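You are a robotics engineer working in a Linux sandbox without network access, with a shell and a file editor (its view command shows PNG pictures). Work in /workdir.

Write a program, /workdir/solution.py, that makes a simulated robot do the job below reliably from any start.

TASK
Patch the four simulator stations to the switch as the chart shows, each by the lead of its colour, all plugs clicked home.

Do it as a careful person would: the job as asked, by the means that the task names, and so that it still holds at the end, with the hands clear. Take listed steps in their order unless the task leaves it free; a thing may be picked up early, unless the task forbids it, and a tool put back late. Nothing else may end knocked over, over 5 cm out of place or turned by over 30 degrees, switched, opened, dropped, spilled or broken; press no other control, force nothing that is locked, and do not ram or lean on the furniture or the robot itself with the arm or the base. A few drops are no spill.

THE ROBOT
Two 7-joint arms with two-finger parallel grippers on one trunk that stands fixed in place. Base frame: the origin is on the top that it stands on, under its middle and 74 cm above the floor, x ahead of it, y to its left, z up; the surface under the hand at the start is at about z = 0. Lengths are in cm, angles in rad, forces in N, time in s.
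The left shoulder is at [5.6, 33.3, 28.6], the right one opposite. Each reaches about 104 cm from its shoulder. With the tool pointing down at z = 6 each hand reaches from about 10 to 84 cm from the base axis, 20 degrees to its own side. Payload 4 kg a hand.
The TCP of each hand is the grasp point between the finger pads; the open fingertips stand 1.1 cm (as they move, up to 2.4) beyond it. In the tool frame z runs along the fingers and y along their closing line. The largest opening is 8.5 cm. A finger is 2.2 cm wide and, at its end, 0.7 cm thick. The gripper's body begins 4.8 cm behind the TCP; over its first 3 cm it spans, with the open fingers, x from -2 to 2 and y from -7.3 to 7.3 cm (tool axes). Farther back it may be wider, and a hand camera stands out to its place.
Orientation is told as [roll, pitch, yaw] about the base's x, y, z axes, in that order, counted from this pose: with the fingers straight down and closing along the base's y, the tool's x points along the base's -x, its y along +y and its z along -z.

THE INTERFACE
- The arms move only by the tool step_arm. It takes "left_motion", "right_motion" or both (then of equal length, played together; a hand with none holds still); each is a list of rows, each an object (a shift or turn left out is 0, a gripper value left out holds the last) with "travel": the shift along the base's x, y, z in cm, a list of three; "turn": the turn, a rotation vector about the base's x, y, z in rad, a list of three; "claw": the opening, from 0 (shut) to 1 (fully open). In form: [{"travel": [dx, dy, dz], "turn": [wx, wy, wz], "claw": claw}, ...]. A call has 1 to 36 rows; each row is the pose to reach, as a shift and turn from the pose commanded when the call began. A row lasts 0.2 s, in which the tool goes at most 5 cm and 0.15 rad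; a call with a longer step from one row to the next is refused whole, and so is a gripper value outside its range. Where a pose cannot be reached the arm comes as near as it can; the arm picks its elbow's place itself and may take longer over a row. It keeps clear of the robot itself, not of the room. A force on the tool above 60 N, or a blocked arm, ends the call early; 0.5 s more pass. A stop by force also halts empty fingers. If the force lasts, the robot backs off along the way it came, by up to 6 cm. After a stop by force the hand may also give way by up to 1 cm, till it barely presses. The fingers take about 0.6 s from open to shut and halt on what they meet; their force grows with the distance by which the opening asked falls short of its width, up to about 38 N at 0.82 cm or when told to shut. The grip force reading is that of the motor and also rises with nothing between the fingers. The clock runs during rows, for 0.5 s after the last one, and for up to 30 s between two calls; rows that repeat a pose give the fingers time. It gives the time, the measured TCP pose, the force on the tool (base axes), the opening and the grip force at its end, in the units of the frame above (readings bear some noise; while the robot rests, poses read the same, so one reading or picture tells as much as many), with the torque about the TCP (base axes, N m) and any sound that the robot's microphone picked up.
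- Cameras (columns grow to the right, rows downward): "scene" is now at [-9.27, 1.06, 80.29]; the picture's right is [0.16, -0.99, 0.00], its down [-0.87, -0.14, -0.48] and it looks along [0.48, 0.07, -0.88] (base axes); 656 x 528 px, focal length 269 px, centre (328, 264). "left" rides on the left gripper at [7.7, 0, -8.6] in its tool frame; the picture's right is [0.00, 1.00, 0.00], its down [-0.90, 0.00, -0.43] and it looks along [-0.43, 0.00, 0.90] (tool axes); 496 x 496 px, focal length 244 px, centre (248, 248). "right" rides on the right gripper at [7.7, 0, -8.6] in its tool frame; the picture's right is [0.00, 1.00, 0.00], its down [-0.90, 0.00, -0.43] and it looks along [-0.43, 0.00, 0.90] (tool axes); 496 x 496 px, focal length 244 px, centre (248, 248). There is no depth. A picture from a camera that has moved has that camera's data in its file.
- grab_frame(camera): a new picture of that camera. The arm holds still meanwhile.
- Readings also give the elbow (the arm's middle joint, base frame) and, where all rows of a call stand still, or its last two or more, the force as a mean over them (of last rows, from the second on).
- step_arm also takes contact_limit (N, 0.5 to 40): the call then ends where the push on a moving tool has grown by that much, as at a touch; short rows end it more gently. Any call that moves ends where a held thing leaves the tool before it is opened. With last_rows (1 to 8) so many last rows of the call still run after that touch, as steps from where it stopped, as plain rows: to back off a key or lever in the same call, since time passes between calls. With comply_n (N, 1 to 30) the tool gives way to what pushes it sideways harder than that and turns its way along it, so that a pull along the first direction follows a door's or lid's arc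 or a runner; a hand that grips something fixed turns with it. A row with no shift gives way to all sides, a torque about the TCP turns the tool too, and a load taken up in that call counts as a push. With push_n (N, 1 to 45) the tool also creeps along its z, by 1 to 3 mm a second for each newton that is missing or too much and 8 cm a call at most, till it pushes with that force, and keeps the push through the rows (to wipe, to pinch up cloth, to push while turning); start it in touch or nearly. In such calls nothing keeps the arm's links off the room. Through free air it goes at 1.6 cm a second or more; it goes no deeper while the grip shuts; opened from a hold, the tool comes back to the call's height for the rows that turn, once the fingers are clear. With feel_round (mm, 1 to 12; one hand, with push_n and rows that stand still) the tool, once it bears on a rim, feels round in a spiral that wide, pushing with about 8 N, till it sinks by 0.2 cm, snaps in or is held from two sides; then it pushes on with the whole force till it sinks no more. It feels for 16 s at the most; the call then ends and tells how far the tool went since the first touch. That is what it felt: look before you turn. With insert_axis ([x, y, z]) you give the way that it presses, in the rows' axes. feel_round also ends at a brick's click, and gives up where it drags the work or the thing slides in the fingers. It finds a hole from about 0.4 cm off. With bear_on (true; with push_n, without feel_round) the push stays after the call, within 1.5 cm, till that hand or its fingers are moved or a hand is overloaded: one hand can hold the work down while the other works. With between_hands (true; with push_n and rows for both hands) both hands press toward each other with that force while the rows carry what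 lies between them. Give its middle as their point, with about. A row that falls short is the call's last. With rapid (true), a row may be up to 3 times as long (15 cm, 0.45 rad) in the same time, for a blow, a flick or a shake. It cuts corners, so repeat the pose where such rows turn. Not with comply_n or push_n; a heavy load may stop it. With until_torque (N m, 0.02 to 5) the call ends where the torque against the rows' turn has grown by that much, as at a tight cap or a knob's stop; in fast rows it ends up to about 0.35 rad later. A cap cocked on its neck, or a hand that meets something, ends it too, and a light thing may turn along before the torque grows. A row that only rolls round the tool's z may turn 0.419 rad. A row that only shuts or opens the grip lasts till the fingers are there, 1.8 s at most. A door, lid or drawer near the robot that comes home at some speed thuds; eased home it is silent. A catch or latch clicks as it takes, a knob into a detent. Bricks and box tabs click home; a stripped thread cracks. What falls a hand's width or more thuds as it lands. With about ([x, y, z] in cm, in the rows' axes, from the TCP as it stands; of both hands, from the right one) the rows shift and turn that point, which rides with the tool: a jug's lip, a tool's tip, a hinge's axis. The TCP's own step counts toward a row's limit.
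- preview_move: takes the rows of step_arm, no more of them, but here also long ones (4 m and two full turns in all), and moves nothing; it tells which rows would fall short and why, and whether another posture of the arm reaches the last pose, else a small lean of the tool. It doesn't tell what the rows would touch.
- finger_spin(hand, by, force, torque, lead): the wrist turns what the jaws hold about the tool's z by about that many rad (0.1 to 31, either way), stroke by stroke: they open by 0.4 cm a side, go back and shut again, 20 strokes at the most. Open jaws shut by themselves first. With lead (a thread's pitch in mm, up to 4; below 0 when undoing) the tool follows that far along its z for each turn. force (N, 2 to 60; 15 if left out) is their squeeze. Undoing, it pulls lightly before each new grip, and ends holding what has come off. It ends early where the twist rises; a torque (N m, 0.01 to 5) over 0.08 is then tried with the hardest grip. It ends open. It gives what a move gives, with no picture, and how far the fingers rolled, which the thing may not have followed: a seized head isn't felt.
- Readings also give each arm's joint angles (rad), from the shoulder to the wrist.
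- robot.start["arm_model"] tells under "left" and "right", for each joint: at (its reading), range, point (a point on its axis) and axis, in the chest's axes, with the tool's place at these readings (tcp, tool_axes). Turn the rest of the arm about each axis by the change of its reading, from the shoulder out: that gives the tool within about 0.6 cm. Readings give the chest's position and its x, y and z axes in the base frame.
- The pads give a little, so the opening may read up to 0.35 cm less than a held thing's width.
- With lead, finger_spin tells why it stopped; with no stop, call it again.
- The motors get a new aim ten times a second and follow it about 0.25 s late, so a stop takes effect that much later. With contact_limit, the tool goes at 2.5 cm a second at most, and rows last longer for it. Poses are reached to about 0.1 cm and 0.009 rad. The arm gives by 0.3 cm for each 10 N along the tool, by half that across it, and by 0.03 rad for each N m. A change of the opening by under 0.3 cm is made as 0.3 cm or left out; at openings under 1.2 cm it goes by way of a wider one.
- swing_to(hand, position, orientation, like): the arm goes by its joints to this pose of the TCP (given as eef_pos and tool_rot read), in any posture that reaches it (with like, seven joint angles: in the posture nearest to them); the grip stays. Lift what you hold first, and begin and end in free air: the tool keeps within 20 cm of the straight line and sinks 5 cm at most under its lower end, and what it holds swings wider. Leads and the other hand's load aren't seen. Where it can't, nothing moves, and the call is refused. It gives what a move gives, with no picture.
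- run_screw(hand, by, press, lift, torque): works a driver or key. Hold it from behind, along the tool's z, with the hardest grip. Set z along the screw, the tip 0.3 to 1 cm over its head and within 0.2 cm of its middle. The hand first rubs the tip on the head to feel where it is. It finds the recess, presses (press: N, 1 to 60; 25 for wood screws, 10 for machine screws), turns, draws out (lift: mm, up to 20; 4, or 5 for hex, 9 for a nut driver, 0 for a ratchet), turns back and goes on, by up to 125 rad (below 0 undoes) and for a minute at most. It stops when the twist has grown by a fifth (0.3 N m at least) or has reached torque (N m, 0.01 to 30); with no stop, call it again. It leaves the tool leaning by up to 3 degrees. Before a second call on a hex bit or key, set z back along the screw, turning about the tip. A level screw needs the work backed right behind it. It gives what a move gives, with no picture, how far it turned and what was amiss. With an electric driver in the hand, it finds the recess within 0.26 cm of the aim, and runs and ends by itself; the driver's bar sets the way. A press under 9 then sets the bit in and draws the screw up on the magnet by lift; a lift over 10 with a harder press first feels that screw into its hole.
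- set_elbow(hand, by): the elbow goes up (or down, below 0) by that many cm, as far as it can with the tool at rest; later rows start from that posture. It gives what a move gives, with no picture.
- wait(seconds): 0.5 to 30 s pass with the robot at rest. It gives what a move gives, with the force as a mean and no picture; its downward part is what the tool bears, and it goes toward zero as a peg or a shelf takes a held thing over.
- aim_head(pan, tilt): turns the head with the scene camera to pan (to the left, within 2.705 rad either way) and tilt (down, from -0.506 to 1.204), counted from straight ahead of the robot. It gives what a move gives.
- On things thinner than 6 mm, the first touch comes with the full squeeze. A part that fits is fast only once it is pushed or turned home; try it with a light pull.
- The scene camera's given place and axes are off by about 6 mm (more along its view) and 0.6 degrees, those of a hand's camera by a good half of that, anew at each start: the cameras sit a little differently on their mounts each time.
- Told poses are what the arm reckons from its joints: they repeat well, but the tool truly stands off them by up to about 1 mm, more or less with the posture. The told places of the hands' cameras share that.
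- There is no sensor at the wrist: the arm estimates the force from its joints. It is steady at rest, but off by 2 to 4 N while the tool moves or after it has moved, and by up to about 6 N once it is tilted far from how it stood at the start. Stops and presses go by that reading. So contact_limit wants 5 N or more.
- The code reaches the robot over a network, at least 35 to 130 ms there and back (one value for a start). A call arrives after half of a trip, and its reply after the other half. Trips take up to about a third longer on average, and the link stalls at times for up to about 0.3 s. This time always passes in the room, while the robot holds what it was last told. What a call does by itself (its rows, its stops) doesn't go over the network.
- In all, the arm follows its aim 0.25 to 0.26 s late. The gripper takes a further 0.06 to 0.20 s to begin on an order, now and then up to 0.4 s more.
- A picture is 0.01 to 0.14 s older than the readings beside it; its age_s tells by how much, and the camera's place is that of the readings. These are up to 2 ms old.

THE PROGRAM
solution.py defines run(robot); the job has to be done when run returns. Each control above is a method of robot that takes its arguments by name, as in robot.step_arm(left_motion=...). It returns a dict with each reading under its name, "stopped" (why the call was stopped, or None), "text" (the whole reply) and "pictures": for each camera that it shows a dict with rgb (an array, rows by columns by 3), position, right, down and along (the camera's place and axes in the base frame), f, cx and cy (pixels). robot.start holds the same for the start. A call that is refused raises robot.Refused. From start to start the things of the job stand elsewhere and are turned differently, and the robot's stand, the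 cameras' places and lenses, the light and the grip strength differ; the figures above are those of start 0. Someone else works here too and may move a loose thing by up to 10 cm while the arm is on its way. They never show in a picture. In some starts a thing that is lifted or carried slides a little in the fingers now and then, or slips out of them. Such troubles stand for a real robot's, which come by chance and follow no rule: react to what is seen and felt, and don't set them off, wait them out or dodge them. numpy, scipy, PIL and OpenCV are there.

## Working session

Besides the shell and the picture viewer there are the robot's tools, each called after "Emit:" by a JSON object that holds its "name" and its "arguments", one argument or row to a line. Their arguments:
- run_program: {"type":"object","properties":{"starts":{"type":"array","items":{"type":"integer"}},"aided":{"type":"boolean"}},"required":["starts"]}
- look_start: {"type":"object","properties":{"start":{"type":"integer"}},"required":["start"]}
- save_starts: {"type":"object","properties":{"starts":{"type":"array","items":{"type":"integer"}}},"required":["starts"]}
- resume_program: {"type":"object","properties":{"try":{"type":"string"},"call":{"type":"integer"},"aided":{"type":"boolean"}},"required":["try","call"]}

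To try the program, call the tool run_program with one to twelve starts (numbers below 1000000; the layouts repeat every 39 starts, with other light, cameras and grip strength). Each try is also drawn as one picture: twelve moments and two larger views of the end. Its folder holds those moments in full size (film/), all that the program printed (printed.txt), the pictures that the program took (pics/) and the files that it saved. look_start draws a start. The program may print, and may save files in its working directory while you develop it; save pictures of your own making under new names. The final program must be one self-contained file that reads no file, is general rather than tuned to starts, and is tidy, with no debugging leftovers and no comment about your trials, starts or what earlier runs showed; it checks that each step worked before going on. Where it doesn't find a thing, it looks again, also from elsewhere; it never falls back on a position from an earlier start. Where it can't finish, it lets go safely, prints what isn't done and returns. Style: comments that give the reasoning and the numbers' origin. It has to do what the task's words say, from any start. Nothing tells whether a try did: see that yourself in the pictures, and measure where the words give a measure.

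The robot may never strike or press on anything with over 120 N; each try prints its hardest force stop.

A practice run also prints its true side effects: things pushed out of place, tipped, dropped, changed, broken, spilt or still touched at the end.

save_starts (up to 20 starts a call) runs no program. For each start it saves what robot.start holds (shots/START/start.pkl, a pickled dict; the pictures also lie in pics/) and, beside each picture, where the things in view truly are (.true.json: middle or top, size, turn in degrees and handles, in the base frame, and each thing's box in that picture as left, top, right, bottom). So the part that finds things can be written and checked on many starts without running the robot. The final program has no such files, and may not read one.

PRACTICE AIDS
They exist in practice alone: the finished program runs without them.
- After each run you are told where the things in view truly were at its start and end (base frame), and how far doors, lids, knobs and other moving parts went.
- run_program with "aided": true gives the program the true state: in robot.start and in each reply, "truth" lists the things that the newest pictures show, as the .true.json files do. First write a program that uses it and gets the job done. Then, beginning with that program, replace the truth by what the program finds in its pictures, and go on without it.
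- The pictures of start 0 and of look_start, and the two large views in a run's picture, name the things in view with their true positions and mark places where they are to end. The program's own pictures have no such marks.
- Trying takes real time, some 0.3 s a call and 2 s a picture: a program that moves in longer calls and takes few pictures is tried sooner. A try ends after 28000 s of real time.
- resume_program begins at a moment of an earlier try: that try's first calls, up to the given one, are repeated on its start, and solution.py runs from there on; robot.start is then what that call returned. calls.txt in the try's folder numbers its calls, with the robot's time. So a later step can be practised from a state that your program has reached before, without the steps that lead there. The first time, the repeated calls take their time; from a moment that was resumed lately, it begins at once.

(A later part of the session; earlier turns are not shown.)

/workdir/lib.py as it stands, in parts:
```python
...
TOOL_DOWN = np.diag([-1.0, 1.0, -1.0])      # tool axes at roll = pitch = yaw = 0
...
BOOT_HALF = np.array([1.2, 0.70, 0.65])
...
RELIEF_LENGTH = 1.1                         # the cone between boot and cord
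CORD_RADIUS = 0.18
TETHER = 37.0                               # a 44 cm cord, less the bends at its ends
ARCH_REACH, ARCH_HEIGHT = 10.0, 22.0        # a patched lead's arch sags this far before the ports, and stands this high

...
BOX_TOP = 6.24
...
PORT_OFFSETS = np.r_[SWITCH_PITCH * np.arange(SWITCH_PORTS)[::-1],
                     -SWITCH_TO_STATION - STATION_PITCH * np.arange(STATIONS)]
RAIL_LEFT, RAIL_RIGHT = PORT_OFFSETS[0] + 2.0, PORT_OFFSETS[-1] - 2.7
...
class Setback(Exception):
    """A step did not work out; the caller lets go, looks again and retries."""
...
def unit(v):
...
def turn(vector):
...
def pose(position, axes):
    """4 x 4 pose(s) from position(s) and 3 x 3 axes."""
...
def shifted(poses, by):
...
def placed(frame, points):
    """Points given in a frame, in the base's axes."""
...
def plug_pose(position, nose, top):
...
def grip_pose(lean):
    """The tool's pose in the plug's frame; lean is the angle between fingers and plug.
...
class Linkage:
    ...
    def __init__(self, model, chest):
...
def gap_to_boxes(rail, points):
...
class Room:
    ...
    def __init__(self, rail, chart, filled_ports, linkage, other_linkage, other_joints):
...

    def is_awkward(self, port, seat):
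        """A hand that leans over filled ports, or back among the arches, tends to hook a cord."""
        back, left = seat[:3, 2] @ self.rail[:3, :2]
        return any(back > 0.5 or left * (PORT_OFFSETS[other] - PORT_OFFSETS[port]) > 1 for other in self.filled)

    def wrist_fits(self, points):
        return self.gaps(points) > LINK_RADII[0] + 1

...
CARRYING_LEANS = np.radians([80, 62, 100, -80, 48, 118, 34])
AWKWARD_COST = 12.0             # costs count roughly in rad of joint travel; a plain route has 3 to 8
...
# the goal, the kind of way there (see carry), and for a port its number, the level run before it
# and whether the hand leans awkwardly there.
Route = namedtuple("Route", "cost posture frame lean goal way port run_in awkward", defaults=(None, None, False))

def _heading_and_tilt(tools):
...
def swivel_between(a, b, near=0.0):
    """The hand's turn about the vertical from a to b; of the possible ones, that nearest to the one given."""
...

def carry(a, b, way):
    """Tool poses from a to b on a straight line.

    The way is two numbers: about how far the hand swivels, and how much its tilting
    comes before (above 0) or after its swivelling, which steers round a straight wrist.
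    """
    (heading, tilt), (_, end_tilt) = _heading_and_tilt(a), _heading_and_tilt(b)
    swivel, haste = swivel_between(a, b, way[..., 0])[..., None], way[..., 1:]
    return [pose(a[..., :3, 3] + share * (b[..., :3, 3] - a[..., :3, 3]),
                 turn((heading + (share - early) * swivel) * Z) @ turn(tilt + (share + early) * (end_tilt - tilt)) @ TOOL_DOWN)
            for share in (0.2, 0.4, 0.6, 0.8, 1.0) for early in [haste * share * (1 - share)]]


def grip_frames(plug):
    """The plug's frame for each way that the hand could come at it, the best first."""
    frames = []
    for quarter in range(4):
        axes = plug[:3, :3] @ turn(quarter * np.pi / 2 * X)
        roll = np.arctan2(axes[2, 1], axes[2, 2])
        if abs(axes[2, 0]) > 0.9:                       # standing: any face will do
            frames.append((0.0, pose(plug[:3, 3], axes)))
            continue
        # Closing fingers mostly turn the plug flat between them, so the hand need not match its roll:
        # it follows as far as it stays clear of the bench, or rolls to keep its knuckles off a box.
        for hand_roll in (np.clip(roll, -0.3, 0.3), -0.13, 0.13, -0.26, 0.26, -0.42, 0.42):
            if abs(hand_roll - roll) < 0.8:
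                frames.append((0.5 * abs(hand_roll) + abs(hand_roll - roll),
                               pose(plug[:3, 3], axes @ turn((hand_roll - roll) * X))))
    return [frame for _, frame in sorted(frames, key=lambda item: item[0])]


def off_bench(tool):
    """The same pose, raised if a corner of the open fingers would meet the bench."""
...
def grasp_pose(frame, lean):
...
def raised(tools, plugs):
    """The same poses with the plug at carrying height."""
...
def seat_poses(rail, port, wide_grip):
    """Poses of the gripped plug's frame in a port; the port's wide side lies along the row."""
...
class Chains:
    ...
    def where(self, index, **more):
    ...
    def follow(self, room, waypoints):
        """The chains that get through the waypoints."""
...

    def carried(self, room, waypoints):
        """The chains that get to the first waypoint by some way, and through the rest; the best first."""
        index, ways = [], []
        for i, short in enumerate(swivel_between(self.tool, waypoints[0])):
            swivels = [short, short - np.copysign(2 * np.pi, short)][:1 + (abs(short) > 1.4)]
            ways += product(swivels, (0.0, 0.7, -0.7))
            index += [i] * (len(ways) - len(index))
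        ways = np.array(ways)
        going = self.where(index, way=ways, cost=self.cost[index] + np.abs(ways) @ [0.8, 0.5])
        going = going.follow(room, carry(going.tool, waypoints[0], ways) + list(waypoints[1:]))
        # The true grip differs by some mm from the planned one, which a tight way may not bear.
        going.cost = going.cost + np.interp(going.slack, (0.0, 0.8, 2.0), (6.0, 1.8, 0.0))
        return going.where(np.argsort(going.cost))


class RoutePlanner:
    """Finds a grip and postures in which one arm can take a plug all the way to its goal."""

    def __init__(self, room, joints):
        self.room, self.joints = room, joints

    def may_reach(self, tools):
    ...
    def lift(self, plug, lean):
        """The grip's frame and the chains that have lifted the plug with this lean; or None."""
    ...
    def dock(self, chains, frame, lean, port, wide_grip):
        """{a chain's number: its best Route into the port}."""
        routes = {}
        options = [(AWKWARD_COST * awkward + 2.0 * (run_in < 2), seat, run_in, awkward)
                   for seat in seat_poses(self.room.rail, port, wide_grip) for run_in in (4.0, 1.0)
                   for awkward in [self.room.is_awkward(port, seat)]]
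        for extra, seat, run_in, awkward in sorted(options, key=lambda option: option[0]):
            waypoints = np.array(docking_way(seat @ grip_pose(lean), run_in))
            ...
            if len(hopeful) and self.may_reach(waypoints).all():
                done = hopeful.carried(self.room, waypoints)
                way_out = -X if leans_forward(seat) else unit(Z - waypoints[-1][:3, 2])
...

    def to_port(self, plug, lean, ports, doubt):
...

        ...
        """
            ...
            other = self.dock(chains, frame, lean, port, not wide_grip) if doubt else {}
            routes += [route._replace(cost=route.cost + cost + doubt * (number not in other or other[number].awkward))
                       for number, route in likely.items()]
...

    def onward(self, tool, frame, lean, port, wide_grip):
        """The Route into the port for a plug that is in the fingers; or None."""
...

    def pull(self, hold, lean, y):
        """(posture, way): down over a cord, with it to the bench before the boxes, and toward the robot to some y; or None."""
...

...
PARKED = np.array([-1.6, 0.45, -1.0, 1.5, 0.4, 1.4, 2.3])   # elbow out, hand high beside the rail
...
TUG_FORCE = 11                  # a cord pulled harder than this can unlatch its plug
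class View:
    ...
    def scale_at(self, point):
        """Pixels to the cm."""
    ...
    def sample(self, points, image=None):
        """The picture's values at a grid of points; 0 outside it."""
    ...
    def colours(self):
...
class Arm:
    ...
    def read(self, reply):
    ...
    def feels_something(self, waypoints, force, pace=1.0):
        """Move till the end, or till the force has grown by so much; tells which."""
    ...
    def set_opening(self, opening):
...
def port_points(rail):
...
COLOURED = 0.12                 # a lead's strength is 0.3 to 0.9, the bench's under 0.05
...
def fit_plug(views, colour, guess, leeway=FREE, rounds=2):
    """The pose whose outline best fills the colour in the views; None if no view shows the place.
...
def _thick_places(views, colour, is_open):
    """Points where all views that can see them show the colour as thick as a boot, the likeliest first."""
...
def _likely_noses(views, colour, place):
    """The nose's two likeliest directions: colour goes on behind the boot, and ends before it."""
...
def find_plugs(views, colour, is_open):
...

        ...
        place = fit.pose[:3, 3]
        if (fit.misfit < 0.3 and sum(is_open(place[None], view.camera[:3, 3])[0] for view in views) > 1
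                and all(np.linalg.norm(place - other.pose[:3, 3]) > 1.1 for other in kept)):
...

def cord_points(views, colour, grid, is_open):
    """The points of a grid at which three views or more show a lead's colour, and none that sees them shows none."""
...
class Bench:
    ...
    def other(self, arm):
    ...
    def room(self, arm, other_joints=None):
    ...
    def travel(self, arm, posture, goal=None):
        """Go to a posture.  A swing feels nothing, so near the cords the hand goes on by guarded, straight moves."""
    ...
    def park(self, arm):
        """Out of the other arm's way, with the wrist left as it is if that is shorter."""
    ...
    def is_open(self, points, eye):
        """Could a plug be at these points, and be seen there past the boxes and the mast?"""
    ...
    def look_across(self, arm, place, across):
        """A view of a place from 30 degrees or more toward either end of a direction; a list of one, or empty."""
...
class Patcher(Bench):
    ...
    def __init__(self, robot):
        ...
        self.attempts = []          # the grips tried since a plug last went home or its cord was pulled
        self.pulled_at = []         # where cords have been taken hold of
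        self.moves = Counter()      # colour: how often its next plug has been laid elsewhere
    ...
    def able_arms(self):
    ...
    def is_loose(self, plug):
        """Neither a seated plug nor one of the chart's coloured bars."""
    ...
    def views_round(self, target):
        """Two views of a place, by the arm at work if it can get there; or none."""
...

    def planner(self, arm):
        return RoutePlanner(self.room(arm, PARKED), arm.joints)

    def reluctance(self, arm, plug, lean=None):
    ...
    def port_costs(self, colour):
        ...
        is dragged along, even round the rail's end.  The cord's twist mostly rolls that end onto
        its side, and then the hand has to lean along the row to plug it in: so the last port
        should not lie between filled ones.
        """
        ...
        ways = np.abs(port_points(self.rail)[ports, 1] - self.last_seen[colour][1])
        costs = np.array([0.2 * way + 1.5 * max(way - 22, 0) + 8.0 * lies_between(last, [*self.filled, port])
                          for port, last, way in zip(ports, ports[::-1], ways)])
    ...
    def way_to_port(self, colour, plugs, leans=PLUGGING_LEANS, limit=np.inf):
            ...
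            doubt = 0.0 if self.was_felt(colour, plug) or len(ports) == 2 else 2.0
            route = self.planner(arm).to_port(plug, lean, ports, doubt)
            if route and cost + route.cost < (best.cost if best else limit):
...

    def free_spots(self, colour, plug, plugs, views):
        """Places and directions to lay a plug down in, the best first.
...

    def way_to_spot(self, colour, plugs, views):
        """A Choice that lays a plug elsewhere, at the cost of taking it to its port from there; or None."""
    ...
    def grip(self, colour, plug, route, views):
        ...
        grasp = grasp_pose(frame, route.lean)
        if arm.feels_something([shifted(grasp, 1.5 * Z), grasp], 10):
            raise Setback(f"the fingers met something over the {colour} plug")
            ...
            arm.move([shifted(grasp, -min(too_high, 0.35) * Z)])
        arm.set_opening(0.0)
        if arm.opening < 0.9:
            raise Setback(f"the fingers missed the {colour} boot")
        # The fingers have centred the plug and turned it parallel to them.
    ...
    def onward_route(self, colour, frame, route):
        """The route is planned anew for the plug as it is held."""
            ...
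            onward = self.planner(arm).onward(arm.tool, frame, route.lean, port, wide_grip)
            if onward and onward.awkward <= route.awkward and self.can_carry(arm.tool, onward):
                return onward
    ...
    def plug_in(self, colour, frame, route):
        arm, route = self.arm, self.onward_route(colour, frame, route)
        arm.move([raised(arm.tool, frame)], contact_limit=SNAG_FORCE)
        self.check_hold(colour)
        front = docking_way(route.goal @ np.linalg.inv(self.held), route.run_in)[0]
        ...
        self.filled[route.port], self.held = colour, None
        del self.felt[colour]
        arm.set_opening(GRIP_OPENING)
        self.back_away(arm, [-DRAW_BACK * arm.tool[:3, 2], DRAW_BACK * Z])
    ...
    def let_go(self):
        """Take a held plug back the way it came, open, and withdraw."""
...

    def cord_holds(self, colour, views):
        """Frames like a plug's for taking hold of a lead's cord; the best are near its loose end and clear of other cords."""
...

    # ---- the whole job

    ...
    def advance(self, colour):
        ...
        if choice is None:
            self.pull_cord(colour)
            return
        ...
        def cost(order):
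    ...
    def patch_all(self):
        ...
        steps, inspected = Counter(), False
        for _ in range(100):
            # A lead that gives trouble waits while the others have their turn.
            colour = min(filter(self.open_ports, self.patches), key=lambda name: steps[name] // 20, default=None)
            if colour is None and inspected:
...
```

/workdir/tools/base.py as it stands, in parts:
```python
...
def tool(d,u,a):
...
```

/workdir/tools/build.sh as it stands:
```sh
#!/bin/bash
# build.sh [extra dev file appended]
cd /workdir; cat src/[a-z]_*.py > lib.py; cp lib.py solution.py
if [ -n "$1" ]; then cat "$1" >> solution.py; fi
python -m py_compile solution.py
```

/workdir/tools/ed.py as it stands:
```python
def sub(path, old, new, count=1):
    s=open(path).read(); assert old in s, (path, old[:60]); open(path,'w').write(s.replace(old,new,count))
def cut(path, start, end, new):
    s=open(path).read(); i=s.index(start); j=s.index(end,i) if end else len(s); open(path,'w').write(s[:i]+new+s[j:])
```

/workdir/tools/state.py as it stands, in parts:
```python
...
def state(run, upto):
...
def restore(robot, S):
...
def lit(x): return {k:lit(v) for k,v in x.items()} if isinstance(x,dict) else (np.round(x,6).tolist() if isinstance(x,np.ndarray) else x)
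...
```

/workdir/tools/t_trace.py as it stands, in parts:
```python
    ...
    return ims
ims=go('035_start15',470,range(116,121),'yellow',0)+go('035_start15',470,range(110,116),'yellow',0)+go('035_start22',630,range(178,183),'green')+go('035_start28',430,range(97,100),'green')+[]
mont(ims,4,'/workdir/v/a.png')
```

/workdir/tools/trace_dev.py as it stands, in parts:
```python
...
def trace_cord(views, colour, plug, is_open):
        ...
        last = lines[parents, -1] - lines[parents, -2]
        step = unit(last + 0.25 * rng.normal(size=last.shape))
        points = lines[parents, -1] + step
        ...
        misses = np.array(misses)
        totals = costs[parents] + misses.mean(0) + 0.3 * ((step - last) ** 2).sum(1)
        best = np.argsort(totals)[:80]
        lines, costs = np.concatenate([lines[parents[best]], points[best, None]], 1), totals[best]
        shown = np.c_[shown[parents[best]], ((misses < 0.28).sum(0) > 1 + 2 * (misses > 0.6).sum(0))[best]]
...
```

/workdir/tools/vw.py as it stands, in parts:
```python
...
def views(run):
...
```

View /workdir/v/a.png

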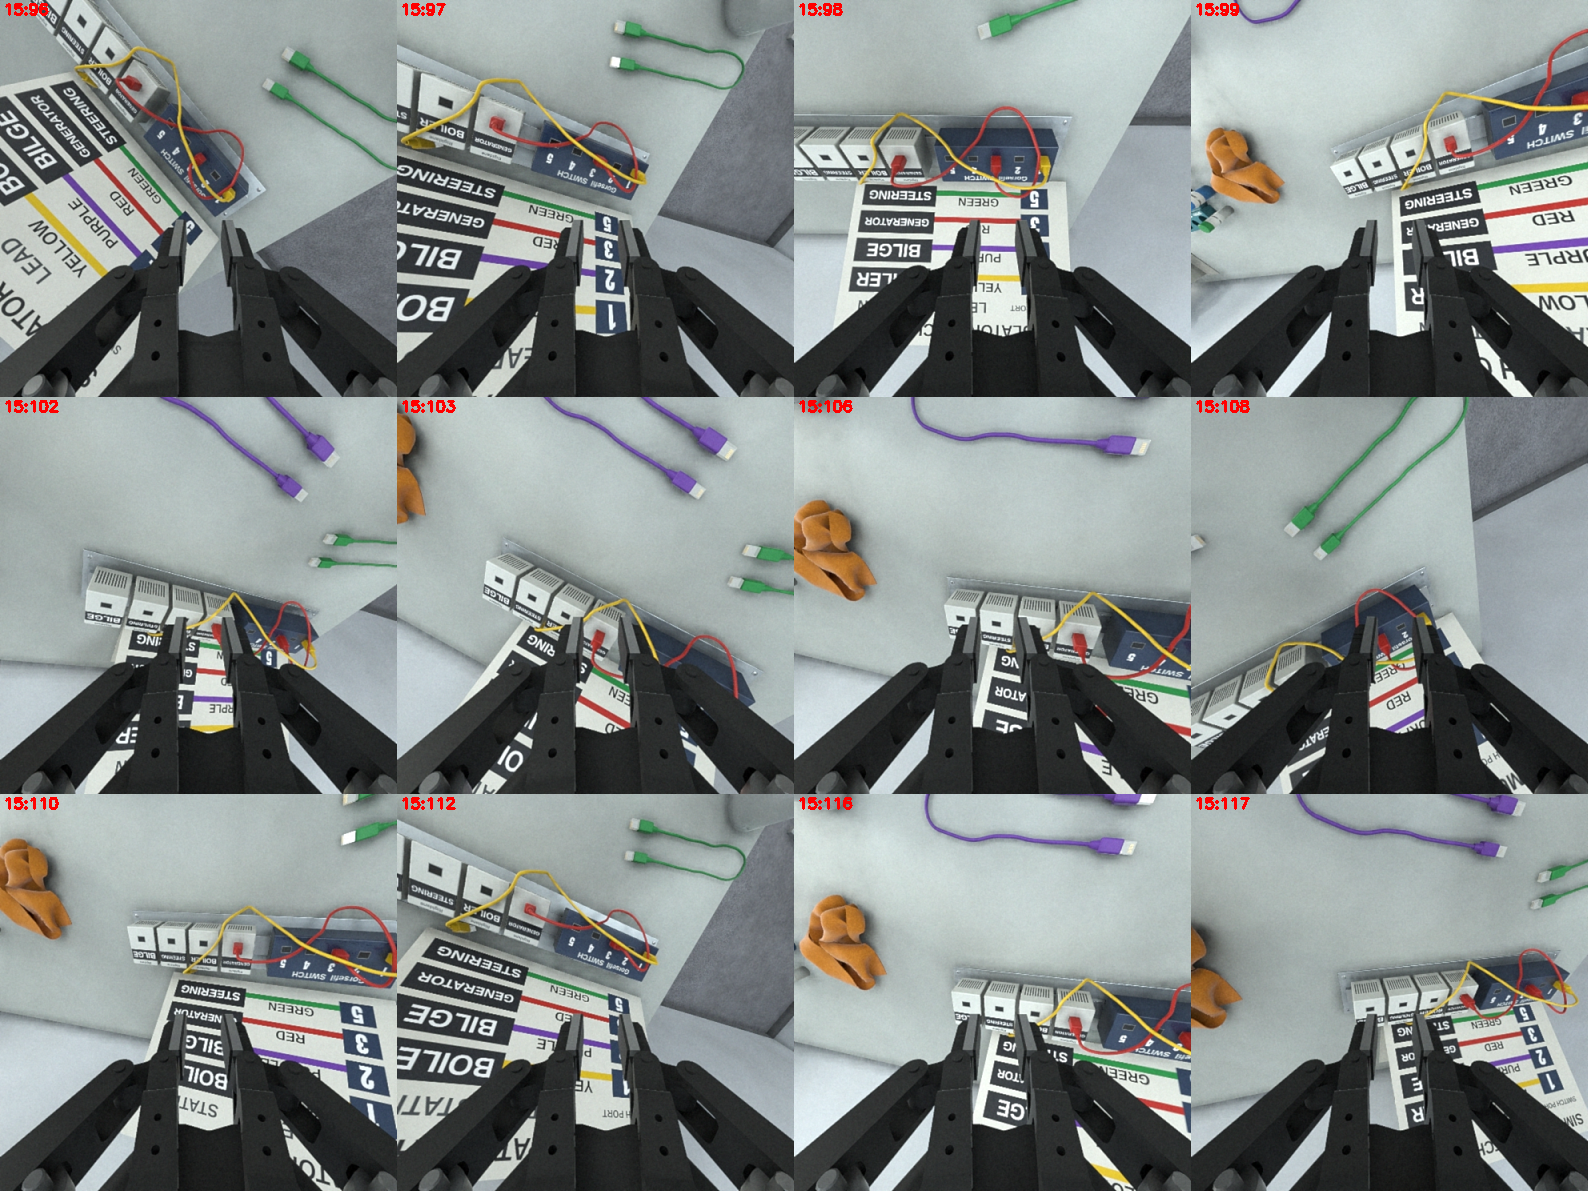

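```bash
cd /workdir/tools && python - <<'E'
from ed import *
s=open('trace_dev.py').read()
s=s.replace("0.25 * rng","0.3 * rng").replace("0.3 * ((step","0.15 * ((step")
s=s.replace("        best = np.argsort(totals)[:80]\n","        order = np.argsort(totals)\n        best = order[np.sort(np.unique(np.round(points[order] / 0.3), axis=0, return_index=True)[1])[:80]]\n")
open('trace_dev.py','w').write(s)
s=open('t_trace.py').read()
s=s.replace("range(178,183)","range(173,176)")
open('t_trace.py','w').write(s)
E
python t_trace.py; cat > t_find.py <<'E'
# how do relaxed acceptance rules fare?  every look_for's last views
from state import *
import lib,sys
from multiprocessing import Pool
class R: pass
def cands(views,colour,is_open):
    found=[]
    for place in lib._thick_places(views, colour, is_open)[:6]:
        clear = [view for view in views if is_open(place[None], view.camera[:3, 3])[0]]
        guesses = [plug_pose(place, nose, unit(Z + 1e-3 * X - nose[2] * nose)) for nose in lib._likely_noses(clear, colour, place)]
        guesses = [pose(place, Rotation.from_matrix(guess[:3, :3]).as_matrix()) for guess in guesses]
        fits = [fit for guess in guesses for fit in [fit_plug(clear, colour, guess, rounds=1)] if fit]
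        if fits:
            best = min(fits, key=lambda fit: fit.misfit).pose
            fits = [fit_plug(clear, colour, best @ pose([0, 0, 0], turn(roll * X))) for roll in (0, np.pi / 4)]
            found += sorted(filter(None, fits), key=lambda fit: fit.misfit)[:1]
    return found
def one(run):
    st,V,S=state(run,9999); r=R(); r.start=st; P=restore(r,lit(S)); V=views(run); out=[]; done=set()
    L=open(f'/workdir/runs/{run}/log.txt').read()
    for m in re.finditer(r'v(\d+) look_for (\w+) \w+ (\[.*?\]) T',L):
        n,c=int(m[1]),m[2]
        for k in ([n-2] if m[3]!='[]' else range(n-12,n,2)):
            vs=V[k-1:k+1] if m[3]!='[]' else V[k-2:k]
            if m[3]!='[]': vs=V[n-3:n-1]
            if len(vs)<2 or vs[0].side!=vs[1].side: continue
            T=[np.array(t['centre']) for v in vs for t in v.truth if t['name'].startswith(c)]
            for f in cands(vs,c,P.is_open):
                p=placed(f.pose,[.65,0,0]); d=min([np.linalg.norm(p-t) for t in T],default=99)
                seated=np.linalg.norm(port_points(P.rail)+1.2*Z-f.pose[:3,3],axis=1).min()<1.5
                P.filled={}
                if not seated and P.is_loose(f.pose) and f.misfit>=.3: out.append((run,n,c,round(d,1),round(f.misfit,2),round(f.unfilled,2),f.pose[:3,3].round(1).tolist()))
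    return out
if __name__=='__main__':
    with Pool(4) as p: R_=sum(p.map(one,['035_start22','035_start28','035_start15','035_start11']),[])
    for x in sorted(R_,key=lambda x:x[5])[:45]: print(x)
E
nproc; timeout 550 python t_find.py
```

```text
035_start15 3.9 ##########################################
[[36.6, 24.6, 9.7], [36.8, 19.7, 11.5], [35.7, 14.2, 9.5], [34.1, 10.2, 5.5], [32.5, 6.0, 2.6], [32.6, 2.3, 6.4], [37.8, -0.4, 6.4]] [41.1 -4.   6.6]
035_start15 3.8 ##########################################
[[36.6, 24.6, 9.7], [36.6, 19.5, 11.3], [35.6, 14.0, 9.2], [34.0, 9.7, 5.5], [31.7, 5.0, 3.6], [34.1, 1.4, 7.1], [38.9, -1.8, 6.5]] [42.3 -5.3  5.7]
[]
2
('035_start11', 155, 'purple', np.float64(8.1), np.float64(0.34), np.float64(0.03), [41.7, -18.7, 4.7])
('035_start22', 60, 'red', np.float64(2.0), np.float64(0.39), np.float64(0.04), [30.9, 12.9, 1.9])
('035_start22', 224, 'green', np.float64(0.3), np.float64(0.34), np.float64(0.05), [16.9, 17.4, 0.8])
('035_start22', 73, 'red', np.float64(1.5), np.float64(0.32), np.float64(0.06), [15.4, 8.1, 2.0])
('035_start22', 166, 'green', np.float64(10.2), np.float64(0.34), np.float64(0.06), [22.0, 13.3, 9.4])
('035_start22', 204, 'green', np.float64(0.2), np.float64(0.31), np.float64(0.07), [17.0, 17.5, 0.8])
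('035_start22', 235, 'green', np.float64(4.2), np.float64(0.41), np.float64(0.08), [17.3, 19.3, 4.8])
('035_start22', 151, 'green', np.float64(0.6), np.float64(0.31), np.float64(0.09), [15.8, 17.3, 0.9])
('035_start22', 151, 'green', np.float64(0.2), np.float64(0.33), np.float64(0.1), [16.9, 17.2, 0.8])
('035_start22', 235, 'green', np.float64(8.0), np.float64(0.41), np.float64(0.11), [18.1, 20.4, 7.3])
('035_start22', 151, 'green', np.float64(0.3), np.float64(0.41), np.float64(0.12), [16.0, 17.1, 1.1])
('035_start22', 224, 'green', np.float64(1.7), np.float64(0.41), np.float64(0.15), [16.2, 17.0, 2.7])
('035_start15', 115, 'yellow', np.float64(2.2), np.float64(0.37), np.float64(0.15), [43.0, -4.5, 4.7])
('035_start15', 153, 'yellow', np.float64(3.0), np.float64(0.33), np.float64(0.15), [42.8, -4.7, 5.1])
('035_start15', 248, 'yellow', np.float64(2.1), np.float64(0.35), np.float64(0.15), [43.0, -4.5, 4.6])
('035_start15', 153, 'yellow', np.float64(3.0), np.float64(0.32), np.float64(0.16), [42.8, -4.7, 5.0])
('035_start15', 229, 'yellow', np.float64(2.3), np.float64(0.36), np.float64(0.16), [43.0, -4.4, 4.8])
('035_start15', 229, 'yellow', np.float64(3.1), np.float64(0.36), np.float64(0.16), [42.8, -4.6, 5.2])
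('035_start15', 248, 'yellow', np.float64(3.0), np.float64(0.34), np.float64(0.17), [42.8, -4.7, 5.1])
('035_start15', 153, 'yellow', np.float64(2.8), np.float64(0.51), np.float64(0.18), [42.8, -4.5, 5.2])
('035_start15', 172, 'yellow', np.float64(2.9), np.float64(0.35), np.float64(0.18), [42.8, -4.7, 5.0])
('035_start15', 210, 'yellow', np.float64(2.9), np.float64(0.33), np.float64(0.18), [42.9, -4.7, 4.9])
('035_start15', 134, 'yellow', np.float64(2.9), np.float64(0.35), np.float64(0.19), [42.9, -4.7, 4.9])
('035_start15', 191, 'yellow', np.float64(3.0), np.float64(0.35), np.float64(0.19), [42.8, -4.7, 5.0])
('035_start28', 268, 'purple', np.float64(0.7), np.float64(0.47), np.float64(0.2), [5.6, 2.1, 1.2])
('035_start15', 134, 'yellow', np.float64(2.8), np.float64(0.53), np.float64(0.21), [42.8, -4.5, 5.2])
('035_start15', 278, 'green', np.float64(7.4), np.float64(0.31), np.float64(0.21), [43.9, 10.3, 6.3])
('035_start15', 134, 'yellow', np.float64(3.4), np.float64(0.36), np.float64(0.22), [42.9, -5.0, 4.7])
('035_start15', 191, 'yellow', np.float64(3.2), np.float64(0.36), np.float64(0.22), [43.0, -5.0, 4.6])
('035_start15', 134, 'yellow', np.float64(2.2), np.float64(0.34), np.float64(0.23), [43.1, -5.1, 3.6])
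('035_start15', 172, 'yellow', np.float64(1.8), np.float64(0.36), np.float64(0.23), [43.2, -5.1, 3.2])
('035_start15', 210, 'yellow', np.float64(2.1), np.float64(0.36), np.float64(0.23), [43.0, -5.0, 3.7])
('035_start15', 229, 'yellow', np.float64(2.1), np.float64(0.37), np.float64(0.23), [43.1, -5.1, 3.5])
('035_start15', 115, 'yellow', np.float64(3.5), np.float64(0.37), np.float64(0.24), [42.8, -5.1, 4.7])
('035_start15', 153, 'yellow', np.float64(2.2), np.float64(0.35), np.float64(0.24), [42.9, -5.0, 3.8])
('035_start15', 191, 'yellow', np.float64(2.3), np.float64(0.35), np.float64(0.24), [43.0, -5.0, 3.8])
('035_start15', 248, 'yellow', np.float64(1.9), np.float64(0.36), np.float64(0.24), [36.6, 24.3, 9.2])
('035_start15', 115, 'yellow', np.float64(2.1), np.float64(0.37), np.float64(0.25), [43.0, -5.1, 3.6])
('035_start15', 153, 'yellow', np.float64(1.9), np.float64(0.42), np.float64(0.25), [36.6, 24.2, 9.2])
('035_start15', 191, 'yellow', np.float64(3.3), np.float64(0.36), np.float64(0.25), [42.9, -5.1, 4.6])
('035_start15', 248, 'yellow', np.float64(1.8), np.float64(0.36), np.float64(0.25), [43.1, -5.1, 3.4])
('035_start15', 172, 'yellow', np.float64(1.9), np.float64(0.42), np.float64(0.27), [36.6, 24.2, 9.2])
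('035_start15', 210, 'yellow', np.float64(1.9), np.float64(0.36), np.float64(0.27), [43.2, -5.1, 3.3])
('035_start15', 210, 'yellow', np.float64(3.0), np.float64(0.52), np.float64(0.27), [42.7, -4.7, 5.3])
('035_start15', 172, 'yellow', np.float64(3.0), np.float64(0.53), np.float64(0.28), [42.7, -4.7, 5.2])Traceback (most recent call last):
  File "/workdir/tools/t_trace.py", line 18, in <module>
    ims=go('035_start15',470,range(116,121),'yellow',0)+go('035_start15',470,range(110,116),'yellow',0)+go('035_start22',630,range(173,176),'green')+go('035_start28',430,range(97,100),'green')+[]
                                                                                                        ~~^^^^^^^^^^^^^^^^^^^^^^^^^^^^^^^^^^^^^^^^^^
  File "/workdir/tools/t_trace.py", line 10, in go
    f=find_plugs(vs,colour,P.is_open); print([(x.pose[:3,3].round(1),round(x.misfit,2)) for x in f]); plug=f[0].pose
                                                                                                           ~^^^
IndexError: list index out of range
```

View /workdir/v/a.png

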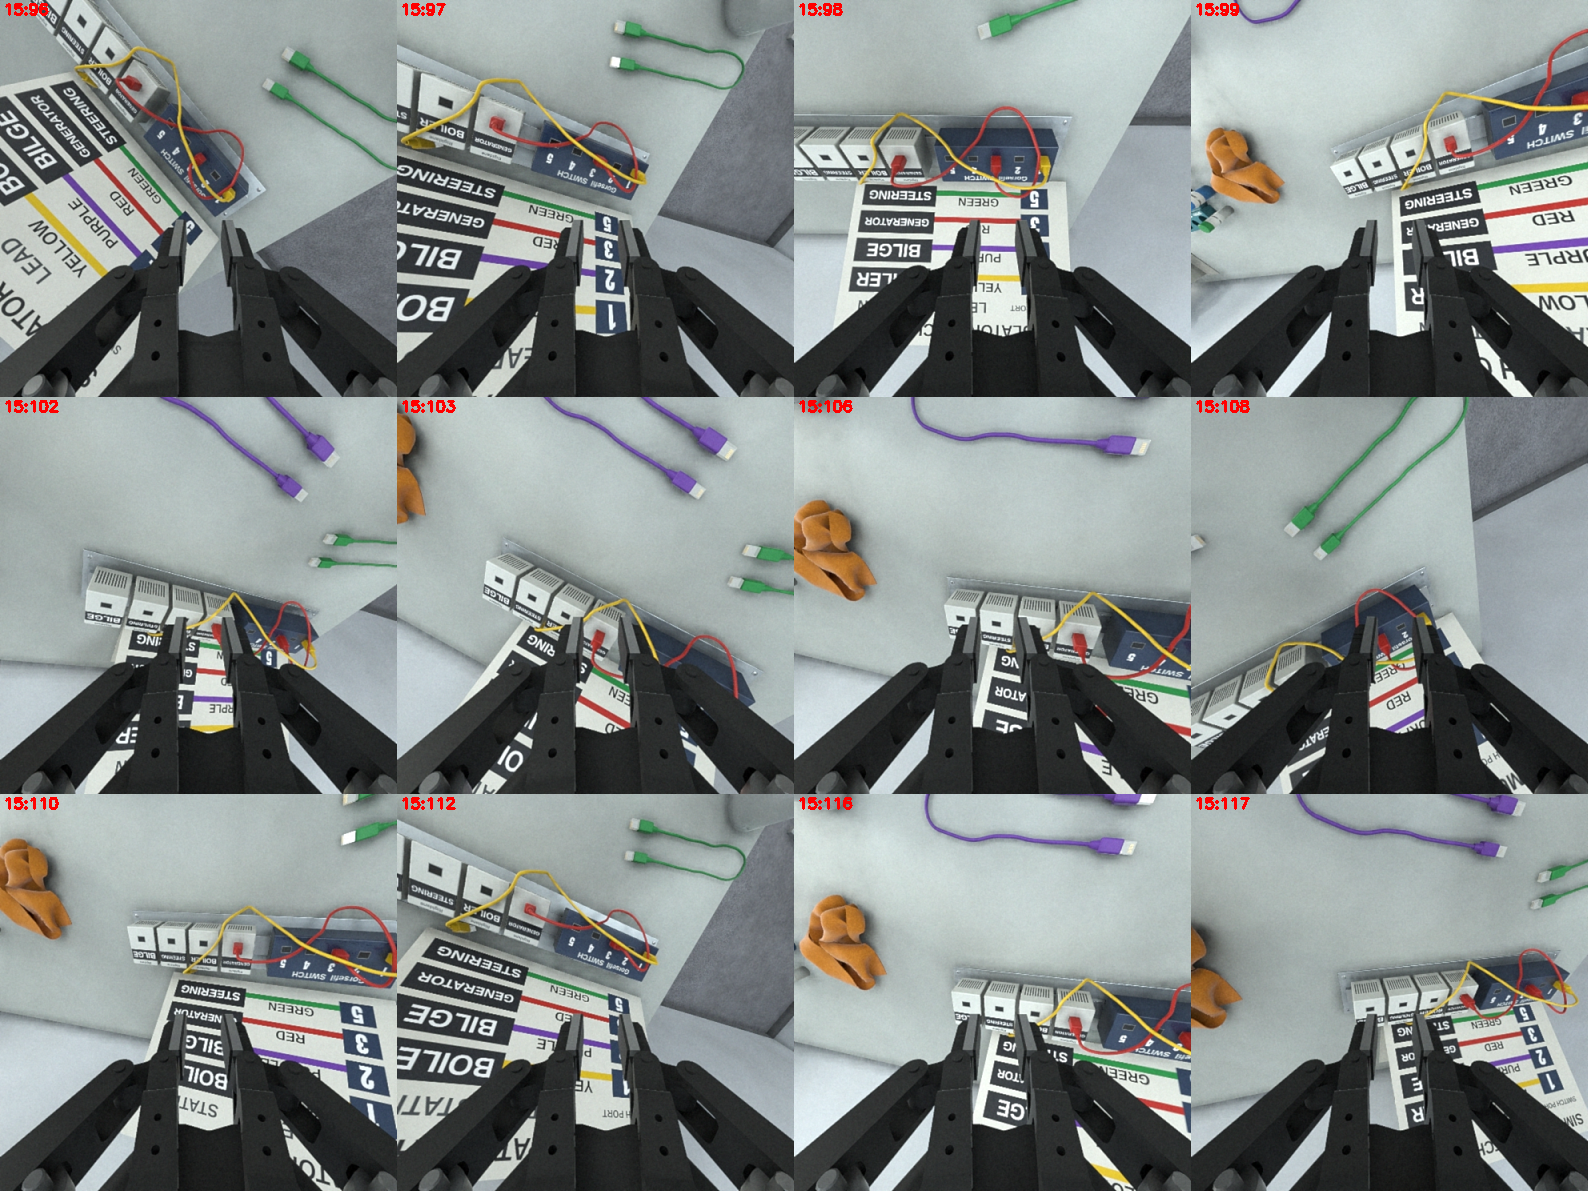

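```bash
cd /workdir && cat tools/ed.py && cat > tools/e36.py <<'E'
from ed import *
# ---- cords
s=open('src/g_plug.py').read(); s=s[:s.index('def cord_points')]+'''def cord_line(views, colour, plug, is_open):
    """Points 1 cm apart along a plug's cord, as far as the views show it.

    Many lines grow from the plug at once; those that keep nearest to the colour and bend least go on.
    """
    maps = []
    for view in views:
        own = view.colours[colour] > COLOURED
        covered = (np.max(list(view.colours.values()), 0) > COLOURED) & ~own
        distances = ndimage.distance_transform_edt(~own) - ndimage.distance_transform_edt(own)
        maps.append((view, np.float32(distances), np.uint8(view.unhidden & ~covered)))
    rng = np.random.default_rng(0)
    lines = placed(plug, [(x - BOOT_HALF[0] - RELIEF_LENGTH, 0, 0) for x in (1, 0)])[None]
    costs, gaps = np.zeros(1), np.zeros(1)
    while lines.shape[1] < CORD_LENGTH - 2 and gaps[0] < 5:
        parents = rng.integers(len(lines), size=2500)
        last = lines[parents, -1] - lines[parents, -2]
        steps = unit(last + 0.3 * rng.normal(size=last.shape))
        points = np.maximum(lines[parents, -1] + steps, [-np.inf, -np.inf, CORD_RADIUS])
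        misses = np.full((len(views), len(points)), 0.3)        # in cm; so much where a view can't tell
        for miss, (view, distances, known) in zip(misses, maps):
            sees = (view.sample(points[None], known)[0] > 0) & is_open(points, view.camera[:3, 3])
            off = view.sample(points[None], distances)[0] / view.scale_at(points.mean(0)) + CORD_RADIUS
            miss[sees] = np.clip(off[sees], 0, 0.7)
        totals = costs[parents] + misses.mean(0) + 0.15 * ((steps - last) ** 2).sum(1)
        order = np.argsort(totals)
        best = order[np.sort(np.unique(np.round(points[order] / 0.3), axis=0, return_index=True)[1])[:80]]
        shown = (misses < 0.28).sum(0) > 1 + 2 * (misses > 0.6).sum(0)
        lines = np.concatenate([lines[parents[best]], points[best, None]], 1)
        costs, gaps = totals[best], np.where(shown, 0, gaps[parents] + 1)[best]
    return lines[0, 1:lines.shape[1] - int(gaps[0])]
'''
open('src/g_plug.py','w').write(s)
sub('g_plug','''        if (fit.misfit < 0.3 and sum(''','''        touching = fit.misfit < 0.42 and fit.unfilled < 0.13 and place[2] < 1.5     # twins spill over each other's outlines
        if ((fit.misfit < 0.3 or touching) and sum(''')
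sub('a_head','''CORD_RADIUS = 0.18
TETHER = 37.0                               # a 44 cm cord, less the bends at its ends
''','''CORD_RADIUS, CORD_LENGTH = 0.18, 44
TETHER = CORD_LENGTH - 7                    # less the bends at its ends
''')
# ---- routes
cut('c_route','def carry(a, b, way):','def grip_frames','''def carry(a, b, way):
    """Tool poses from a to b.

    The way is three numbers: about how far the hand swivels; how much its tilting comes
    before (above 0) or after its swivelling, which steers round a straight wrist; and how
    high it is hoisted at the start, to come down again on the second half.
    """
    (heading, tilt), (_, end_tilt) = _heading_and_tilt(a), _heading_and_tilt(b)
    swivel, haste, hoist = swivel_between(a, b, way[..., 0])[..., None], way[..., 1:2], way[..., 2:] * Z
    return [pose(a[..., :3, 3] + share * (b[..., :3, 3] - a[..., :3, 3]) + height * hoist,
                 turn((heading + (share - early) * swivel) * Z) @ turn(tilt + (share + early) * (end_tilt - tilt)) @ TOOL_DOWN)
            for share, height in ((0.0, 1.0), (0.2, 1.0), (0.4, 0.9), (0.6, 0.5), (0.8, 0.15), (1.0, 0.0))
            for early in [haste * share * (1 - share)]]


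''')
sub('c_route','def carried(self, room, waypoints):','def carried(self, room, waypoints, hoist=0.0):')
sub('c_route','product(swivels, (0.0, 0.7, -0.7))','product(swivels, (0.0, 0.7, -0.7), {hoist, 0.6 * hoist, 0.0})')
sub('c_route','np.abs(ways) @ [0.8, 0.5])','np.abs(ways - hoist * Z) @ [0.8, 0.5, 0.35])')
sub('c_route','''    def __init__(self, room, joints):
        self.room, self.joints = room, joints
''','''    def __init__(self, room, joints, misses, anchor):
        self.room, self.joints, self.misses, self.anchor = room, joints, misses, anchor

    def hoist(self, frame):
        """The cord from a station near the rail's end often falls round that end, where it would catch.

        It comes free if its other plug is first lifted till the cord is nearly straight.
        """
        if self.anchor is None or PORT_OFFSETS[self.anchor] - RAIL_RIGHT > CORD_LENGTH / 3:
            return 0.0
        far = np.linalg.norm((frame[:3, 3] - port_points(self.room.rail)[self.anchor])[:2])
        return np.sqrt(max((TETHER - 10) ** 2 - far ** 2, 0))

    def awkwardness(self, port, seat):
        """A hand that leans over filled ports, or back among the arches, tends to hook a cord; then it does so again."""
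        back, left = seat[:3, 2] @ self.room.rail[:3, :2]
        cords = sum(back > 0.5 or left * (PORT_OFFSETS[other] - PORT_OFFSETS[port]) > 1 for other in self.room.filled)
        return cords and AWKWARD_COST + 0.7 * cords + 6.0 * sum(np.allclose(seat, miss, atol=0.9) for miss in self.misses)
''')
cut('b_plan','    def is_awkward','    def wrist_fits','')
sub('c_route','''        options = [(AWKWARD_COST * awkward + 2.0''','''        options = [(awkward + 2.0''')
sub('c_route','[self.room.is_awkward(port, seat)]','[self.awkwardness(port, seat)]')
sub('c_route','hopeful.carried(self.room, waypoints)','hopeful.carried(self.room, waypoints, self.hoist(frame))')
sub('c_route','(number not in other or other[number].awkward))','(number not in other or other[number].awkward > 0))')
sub('c_route','defaults=(None, None, False)','defaults=(None, None, 0.0)')
sub('c_route','# and whether the hand leans awkwardly there.','# and how awkwardly the hand leans there.')
s=open('src/c_route.py').read(); s=s[:s.index('    def pull(')]+'''    def pull(self, hold, lean, goals):
        """(posture, way): down over a cord, with it to the bench before the boxes, and on to one of the goals; or None."""
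        frame, chains = self.lift(hold, lean) or (None, None)
        out = min(self.room.rail[0, 3] - 9 - hold[0, 3], 0) * X
        for goal in goals if chains else ():
            grasp = grasp_pose(frame, lean)
            low = [off_bench(shifted(grasp, shift * [1, 1, 0] - grasp[2, 3] * Z)) for shift in (out, goal - hold[:3, 3])]
            way = [raised(grasp, frame), grasp, shifted(grasp, out), *low]
            done = chains.follow(self.room, way)
            if len(done):
                return done.first[done.cost.argmin()], way
        return None
'''
open('src/c_route.py','w').write(s)
# ---- job
sub('i_job','''        self.pulled_at = [] ''','''        self.misses = []            # the seats into which a plug would not go
        self.pulled_at = [] ''')
sub('i_job','''    def planner(self, arm):
        return RoutePlanner(self.room(arm, PARKED), arm.joints)
''','''    def anchor(self, colour):
        """The port that holds the lead's first plug; or None."""
        return next((port for port in self.patches[colour] if port in self.filled), None)

    def planner(self, arm, colour):
        return RoutePlanner(self.room(arm, PARKED), arm.joints, self.misses, self.anchor(colour))
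''')
s=open('src/i_job.py').read().replace('self.planner(arm)','self.planner(arm, colour)'); open('src/i_job.py','w').write(s)
sub('i_job','+ 8.0 * lies_between','+ 40.0 * lies_between')
sub('i_job','''        its side, and then the hand has to lean along the row to plug it in: so the last port
        should not lie between filled ones.''','''        its side, and then the hand has to lean along the row to plug it in: so, above all, the
        last port should not lie between filled ones.''')
cut('i_job','    def free_spots','    def way_to_spot','''    def open_bench(self):
        """Places before the boxes, clear of the robot's own foot."""
        places = placed(self.rail, list(product(np.arange(-8, -30, -3.5), np.arange(RAIL_RIGHT - 2, RAIL_LEFT + 1, 3.5), [0])))
        return places[places[:, 0] > 12]

    def free_spots(self, colour, plug, plugs, views):
        """Places and directions to lay a plug down in, the best first.

        A bent cord flings a released plug round, so it should trail straight behind it.
        """
        angles = np.arange(16) * np.pi / 8
        spots = plug_pose(self.open_bench()[:, None] + BOOT_HALF[2] * Z,
                          np.c_[np.cos(angles), np.sin(angles), 0 * angles], Z).reshape(-1, 4, 4)
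        outline = np.array([(x, y, -0.4) for x in np.arange(-3, 3.1, 0.75) for y in np.arange(-2.25, 2.3, 0.75)])
        points = outline @ np.swapaxes(spots[:, :3, :3], 1, 2) + spots[:, None, :3, 3]
        taken, seen = other_leads_at(views, colour, points)
        pull = (spots[:, :3, 3] - (plug[:3, 3] - 10 * plug[:3, 0]))[:, :2]
        bend = np.arccos(np.clip((unit(pull) * spots[:, :2, 0]).sum(1), -1, 1))
        shift = np.linalg.norm(spots[:, :2, 3] - plug[:2, 3], axis=1)
        costs = (6.0 * taken.any(1) + 2.0 * (~seen).mean(1) + 5 * bend + 0.15 * shift
                 + 0.5 * np.maximum(10 - np.linalg.norm(pull, axis=1), 0))
        usable = (gap_to_boxes(self.rail, points).min(1) > 2.5) & (shift > 4)       # off the rail's base plate
        for twin, back in product(plugs, (0, 3, 6)):
            usable &= (twin is plug) | (np.linalg.norm(spots[:, :3, 3] - back * spots[:, :3, 0] - twin[:3, 3], axis=1) > 4.5)
        if self.anchor(colour) is not None:
            anchor = port_points(self.rail)[self.anchor(colour)]
            usable &= np.linalg.norm(spots[:, :3, 3] - 4 * spots[:, :3, 0] - anchor, axis=1) < TETHER - 7
        return spots[usable][np.argsort(costs[usable])]

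''')
sub('g_plug','''def cord_line(''','''def other_leads_at(views, colour, points):
    """For a grid of points on the bench: does a lead of another colour lie there, and does any view tell?

    A cord on the bench shows at the same place in all views; one in the air doesn't.
    """
    bare, seen = False, False
    for view in views:
        others = np.max([image for name, image in view.colours.items() if name != colour], 0) > COLOURED
        sees = view.sample(points, view.unhidden) > 0
        bare |= sees & (view.sample(points, cv2.dilate(np.uint8(others), np.ones((7, 7)))) == 0)
        seen |= sees
    return seen & ~bare, seen


def cord_line(''')
cut('i_job','''        if arm.feels_something([shifted(grasp, 1.5 * Z), grasp], 10):''','''        arm.set_opening(0.0)
        if arm.opening < 0.9:
            raise Setback(f"the fingers missed the {colour} boot")''','''        if arm.feels_something([shifted(grasp, 1.5 * Z), grasp], 10) and arm.tool[2, 3] > grasp[2, 3] + 0.55:
            raise Setback(f"the fingers met something over the {colour} plug")
        too_high = (arm.tool - frame @ grip_pose(route.lean))[2, 3]
        if too_high > 0.15:             # as the fingers close in, they come off the bench and the knuckles off a box
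            arm.set_opening(1.8)
            arm.feels_something([shifted(arm.tool, -min(too_high, 0.35) * Z)], 10)
''')
sub('i_job','''            if onward and onward.awkward <= route.awkward and''','''            if onward and onward.awkward <= route.awkward + 1 and''')
sub('i_job','''        arm, route = self.arm, self.onward_route(colour, frame, route)
''','''        arm, route = self.arm, self.onward_route(colour, frame, route)
        self.misses.append(route.goal)
''')
sub('i_job','''        del self.felt[colour]
''','''        del self.felt[colour], self.misses[-1]
''')
cut('i_job','    def cord_holds','    # ---- the whole job','''    def cord_holds(self, colour, line, views):
        """(cm from the loose end, frame like a plug's) to take hold of a cord by; first those near that end and clear of cords."""
        anchors = {name: self.anchor(name) for name in self.patches if name != colour}
        others = [cord_line(views, name, seat_poses(self.arm.rail, port, True)[0], self.is_open)
                  for name, port in anchors.items() if port is not None]
        holds = []
        for i in range(2, len(line) - 2):
            middle, along = line[i - 1:i + 2].mean(0), unit(line[i + 2] - line[i - 2])
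            if abs(along[2]) < 0.7:
                top, near = unit(Z - along[2] * along), np.vstack([*others, line[:max(i - 4, 0)], line[i + 5:], 99 * Z])
                crowded = np.linalg.norm(near[:, None] - middle - np.arange(5)[:, None] * Z, axis=2).min() < 2.2
                tried = sum(np.linalg.norm(middle - place) < 3 for place in self.pulled_at)
                # Deep between the pads, or by the fingertips where the cord lies on a box.
                holds += [(i + 15 * (crowded + tried) - 2 * depth, i, plug_pose(middle - depth * top, nose, top))
                          for nose in (along, -along) for depth in (1.8, -0.2)[:1 + (middle[2] > BOX_TOP)]]
        return [hold[1:] for hold in sorted(holds, key=lambda hold: hold[0])]

    def pull_goals(self, colour, line, rest, hold, views):
        """Places to draw a cord to, the best first: so far off its line that its end comes out 10 cm before the ports."""
        goals, place = self.open_bench(), hold[:3, 3] * [1, 1, 0]
        usable = goals[:, 0] < self.rail[0, 3] - 10
        if self.anchor(colour) is not None:
            usable &= np.linalg.norm(goals - port_points(self.rail)[self.anchor(colour)], axis=1) < TETHER
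        goals = goals[usable]
        needed = 5 + 0.3 * rest + 0.7 * max(line[0, 0] - self.rail[0, 3] + 10, 0)
        away = np.linalg.norm(goals[:, None, :2] - line[:, :2], axis=2).min(1)
        taken = other_leads_at(views, colour, place + (goals - place)[:, None] * np.linspace(0.1, 1.1, 40)[:, None])[0]
        return goals[np.argsort(np.abs(away - needed) + 0.4 * np.linalg.norm(goals - place, axis=1) + 5 * taken.any(1))][:5]

    def pull_cord(self, colour, plugs):
        """Draw the lead's loose end into the open: its cord runs through the fingers as they slide over the bench."""
        anchor, self.attempts = self.anchor(colour), []
        if not plugs and anchor is None:
            raise Setback(f"the {colour} lead was not found")
        start = plugs[0] if plugs else seat_poses(self.arm.rail, anchor, True)[0]
        middle = (start[:3, 3] + self.last_seen[colour]) / 2 + 2 * Z
        views = [view for aside in (-7, 7) for view in self.views_round(middle + aside * Y)]
        views += self.look_across(self.arm, middle - 2 * X, X)
        line = cord_line(views, colour, start, self.is_open)[::1 if plugs else -1]
        pulls = ((arm, hold, self.planner(arm, colour).pull(hold, lean, goals))
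                 for rest, hold in self.cord_holds(colour, line, views)
                 for goals in [self.pull_goals(colour, line, rest, hold, views)]
                 for arm, lean in product(self.able_arms(), CARRYING_LEANS[:3]))
        arm, hold, pull = next((option for option in pulls if option[2]), (None, None, None))
        if pull is None:
            raise Setback(f"neither arm can take the {colour} plug or its cord")
        self.arm, (posture, (above, grasp, *way)) = arm, pull
        self.pulled_at.append(hold[:3, 3])
        self.park(self.other(arm))
        self.travel(arm, posture, above)
        arm.feels_something([grasp], 10)
        arm.set_opening(0.0)
        if arm.opening < CORD_RADIUS:
            raise Setback(f"the fingers missed the {colour} cord")
        arm.set_opening(1.0)            # too narrow for a boot
        arm.feels_something(way, TUG_FORCE)
        self.last_seen[colour] = (arm.tool[:3, 3] + line[0]) / 2 * [1, 1, 0]
        self.let_go()

''')
sub('i_job','self.pull_cord(colour)','self.pull_cord(colour, plugs)')
sub('i_job','range(100):','range(60):')
sub('i_job','steps[name] // 20','steps[name] // 16')
E
PYTHONPATH=tools python tools/e36.py && tools/build.sh && grep -n "is_awkward\|\.filled" lib.py | head -5
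```

```text
def sub(path, old, new, count=1):
    s=open(path).read(); assert old in s, (path, old[:60]); open(path,'w').write(s.replace(old,new,count))
def cut(path, start, end, new):
    s=open(path).read(); i=s.index(start); j=s.index(end,i) if end else len(s); open(path,'w').write(s[:i]+new+s[j:])Traceback (most recent call last):
  File "/workdir/tools/e36.py", line 36, in <module>
    sub('g_plug','''        if (fit.misfit < 0.3 and sum(''','''        touching = fit.misfit < 0.42 and fit.unfilled < 0.13 and place[2] < 1.5     # twins spill over each other's outlines
    ~~~^^^^^^^^^^^^^^^^^^^^^^^^^^^^^^^^^^^^^^^^^^^^^^^^^^^^^^^^^^^^^^^^^^^^^^^^^^^^^^^^^^^^^^^^^^^^^^^^^^^^^^^^^^^^^^^^^^^^^^^^^^^^^^^^^^^^^^^^^^^^^^^^^^^^^^^^^^^^^^^^^^^^^^^^^^^^^^^^^^^^^
            if ((fit.misfit < 0.3 or touching) and sum(''')
            ^^^^^^^^^^^^^^^^^^^^^^^^^^^^^^^^^^^^^^^^^^^^^^^
  File "/workdir/tools/ed.py", line 2, in sub
    s=open(path).read(); assert old in s, (path, old[:60]); open(path,'w').write(s.replace(old,new,count))
      ~~~~^^^^^^
FileNotFoundError: [Errno 2] No such file or directory: 'g_plug'
```

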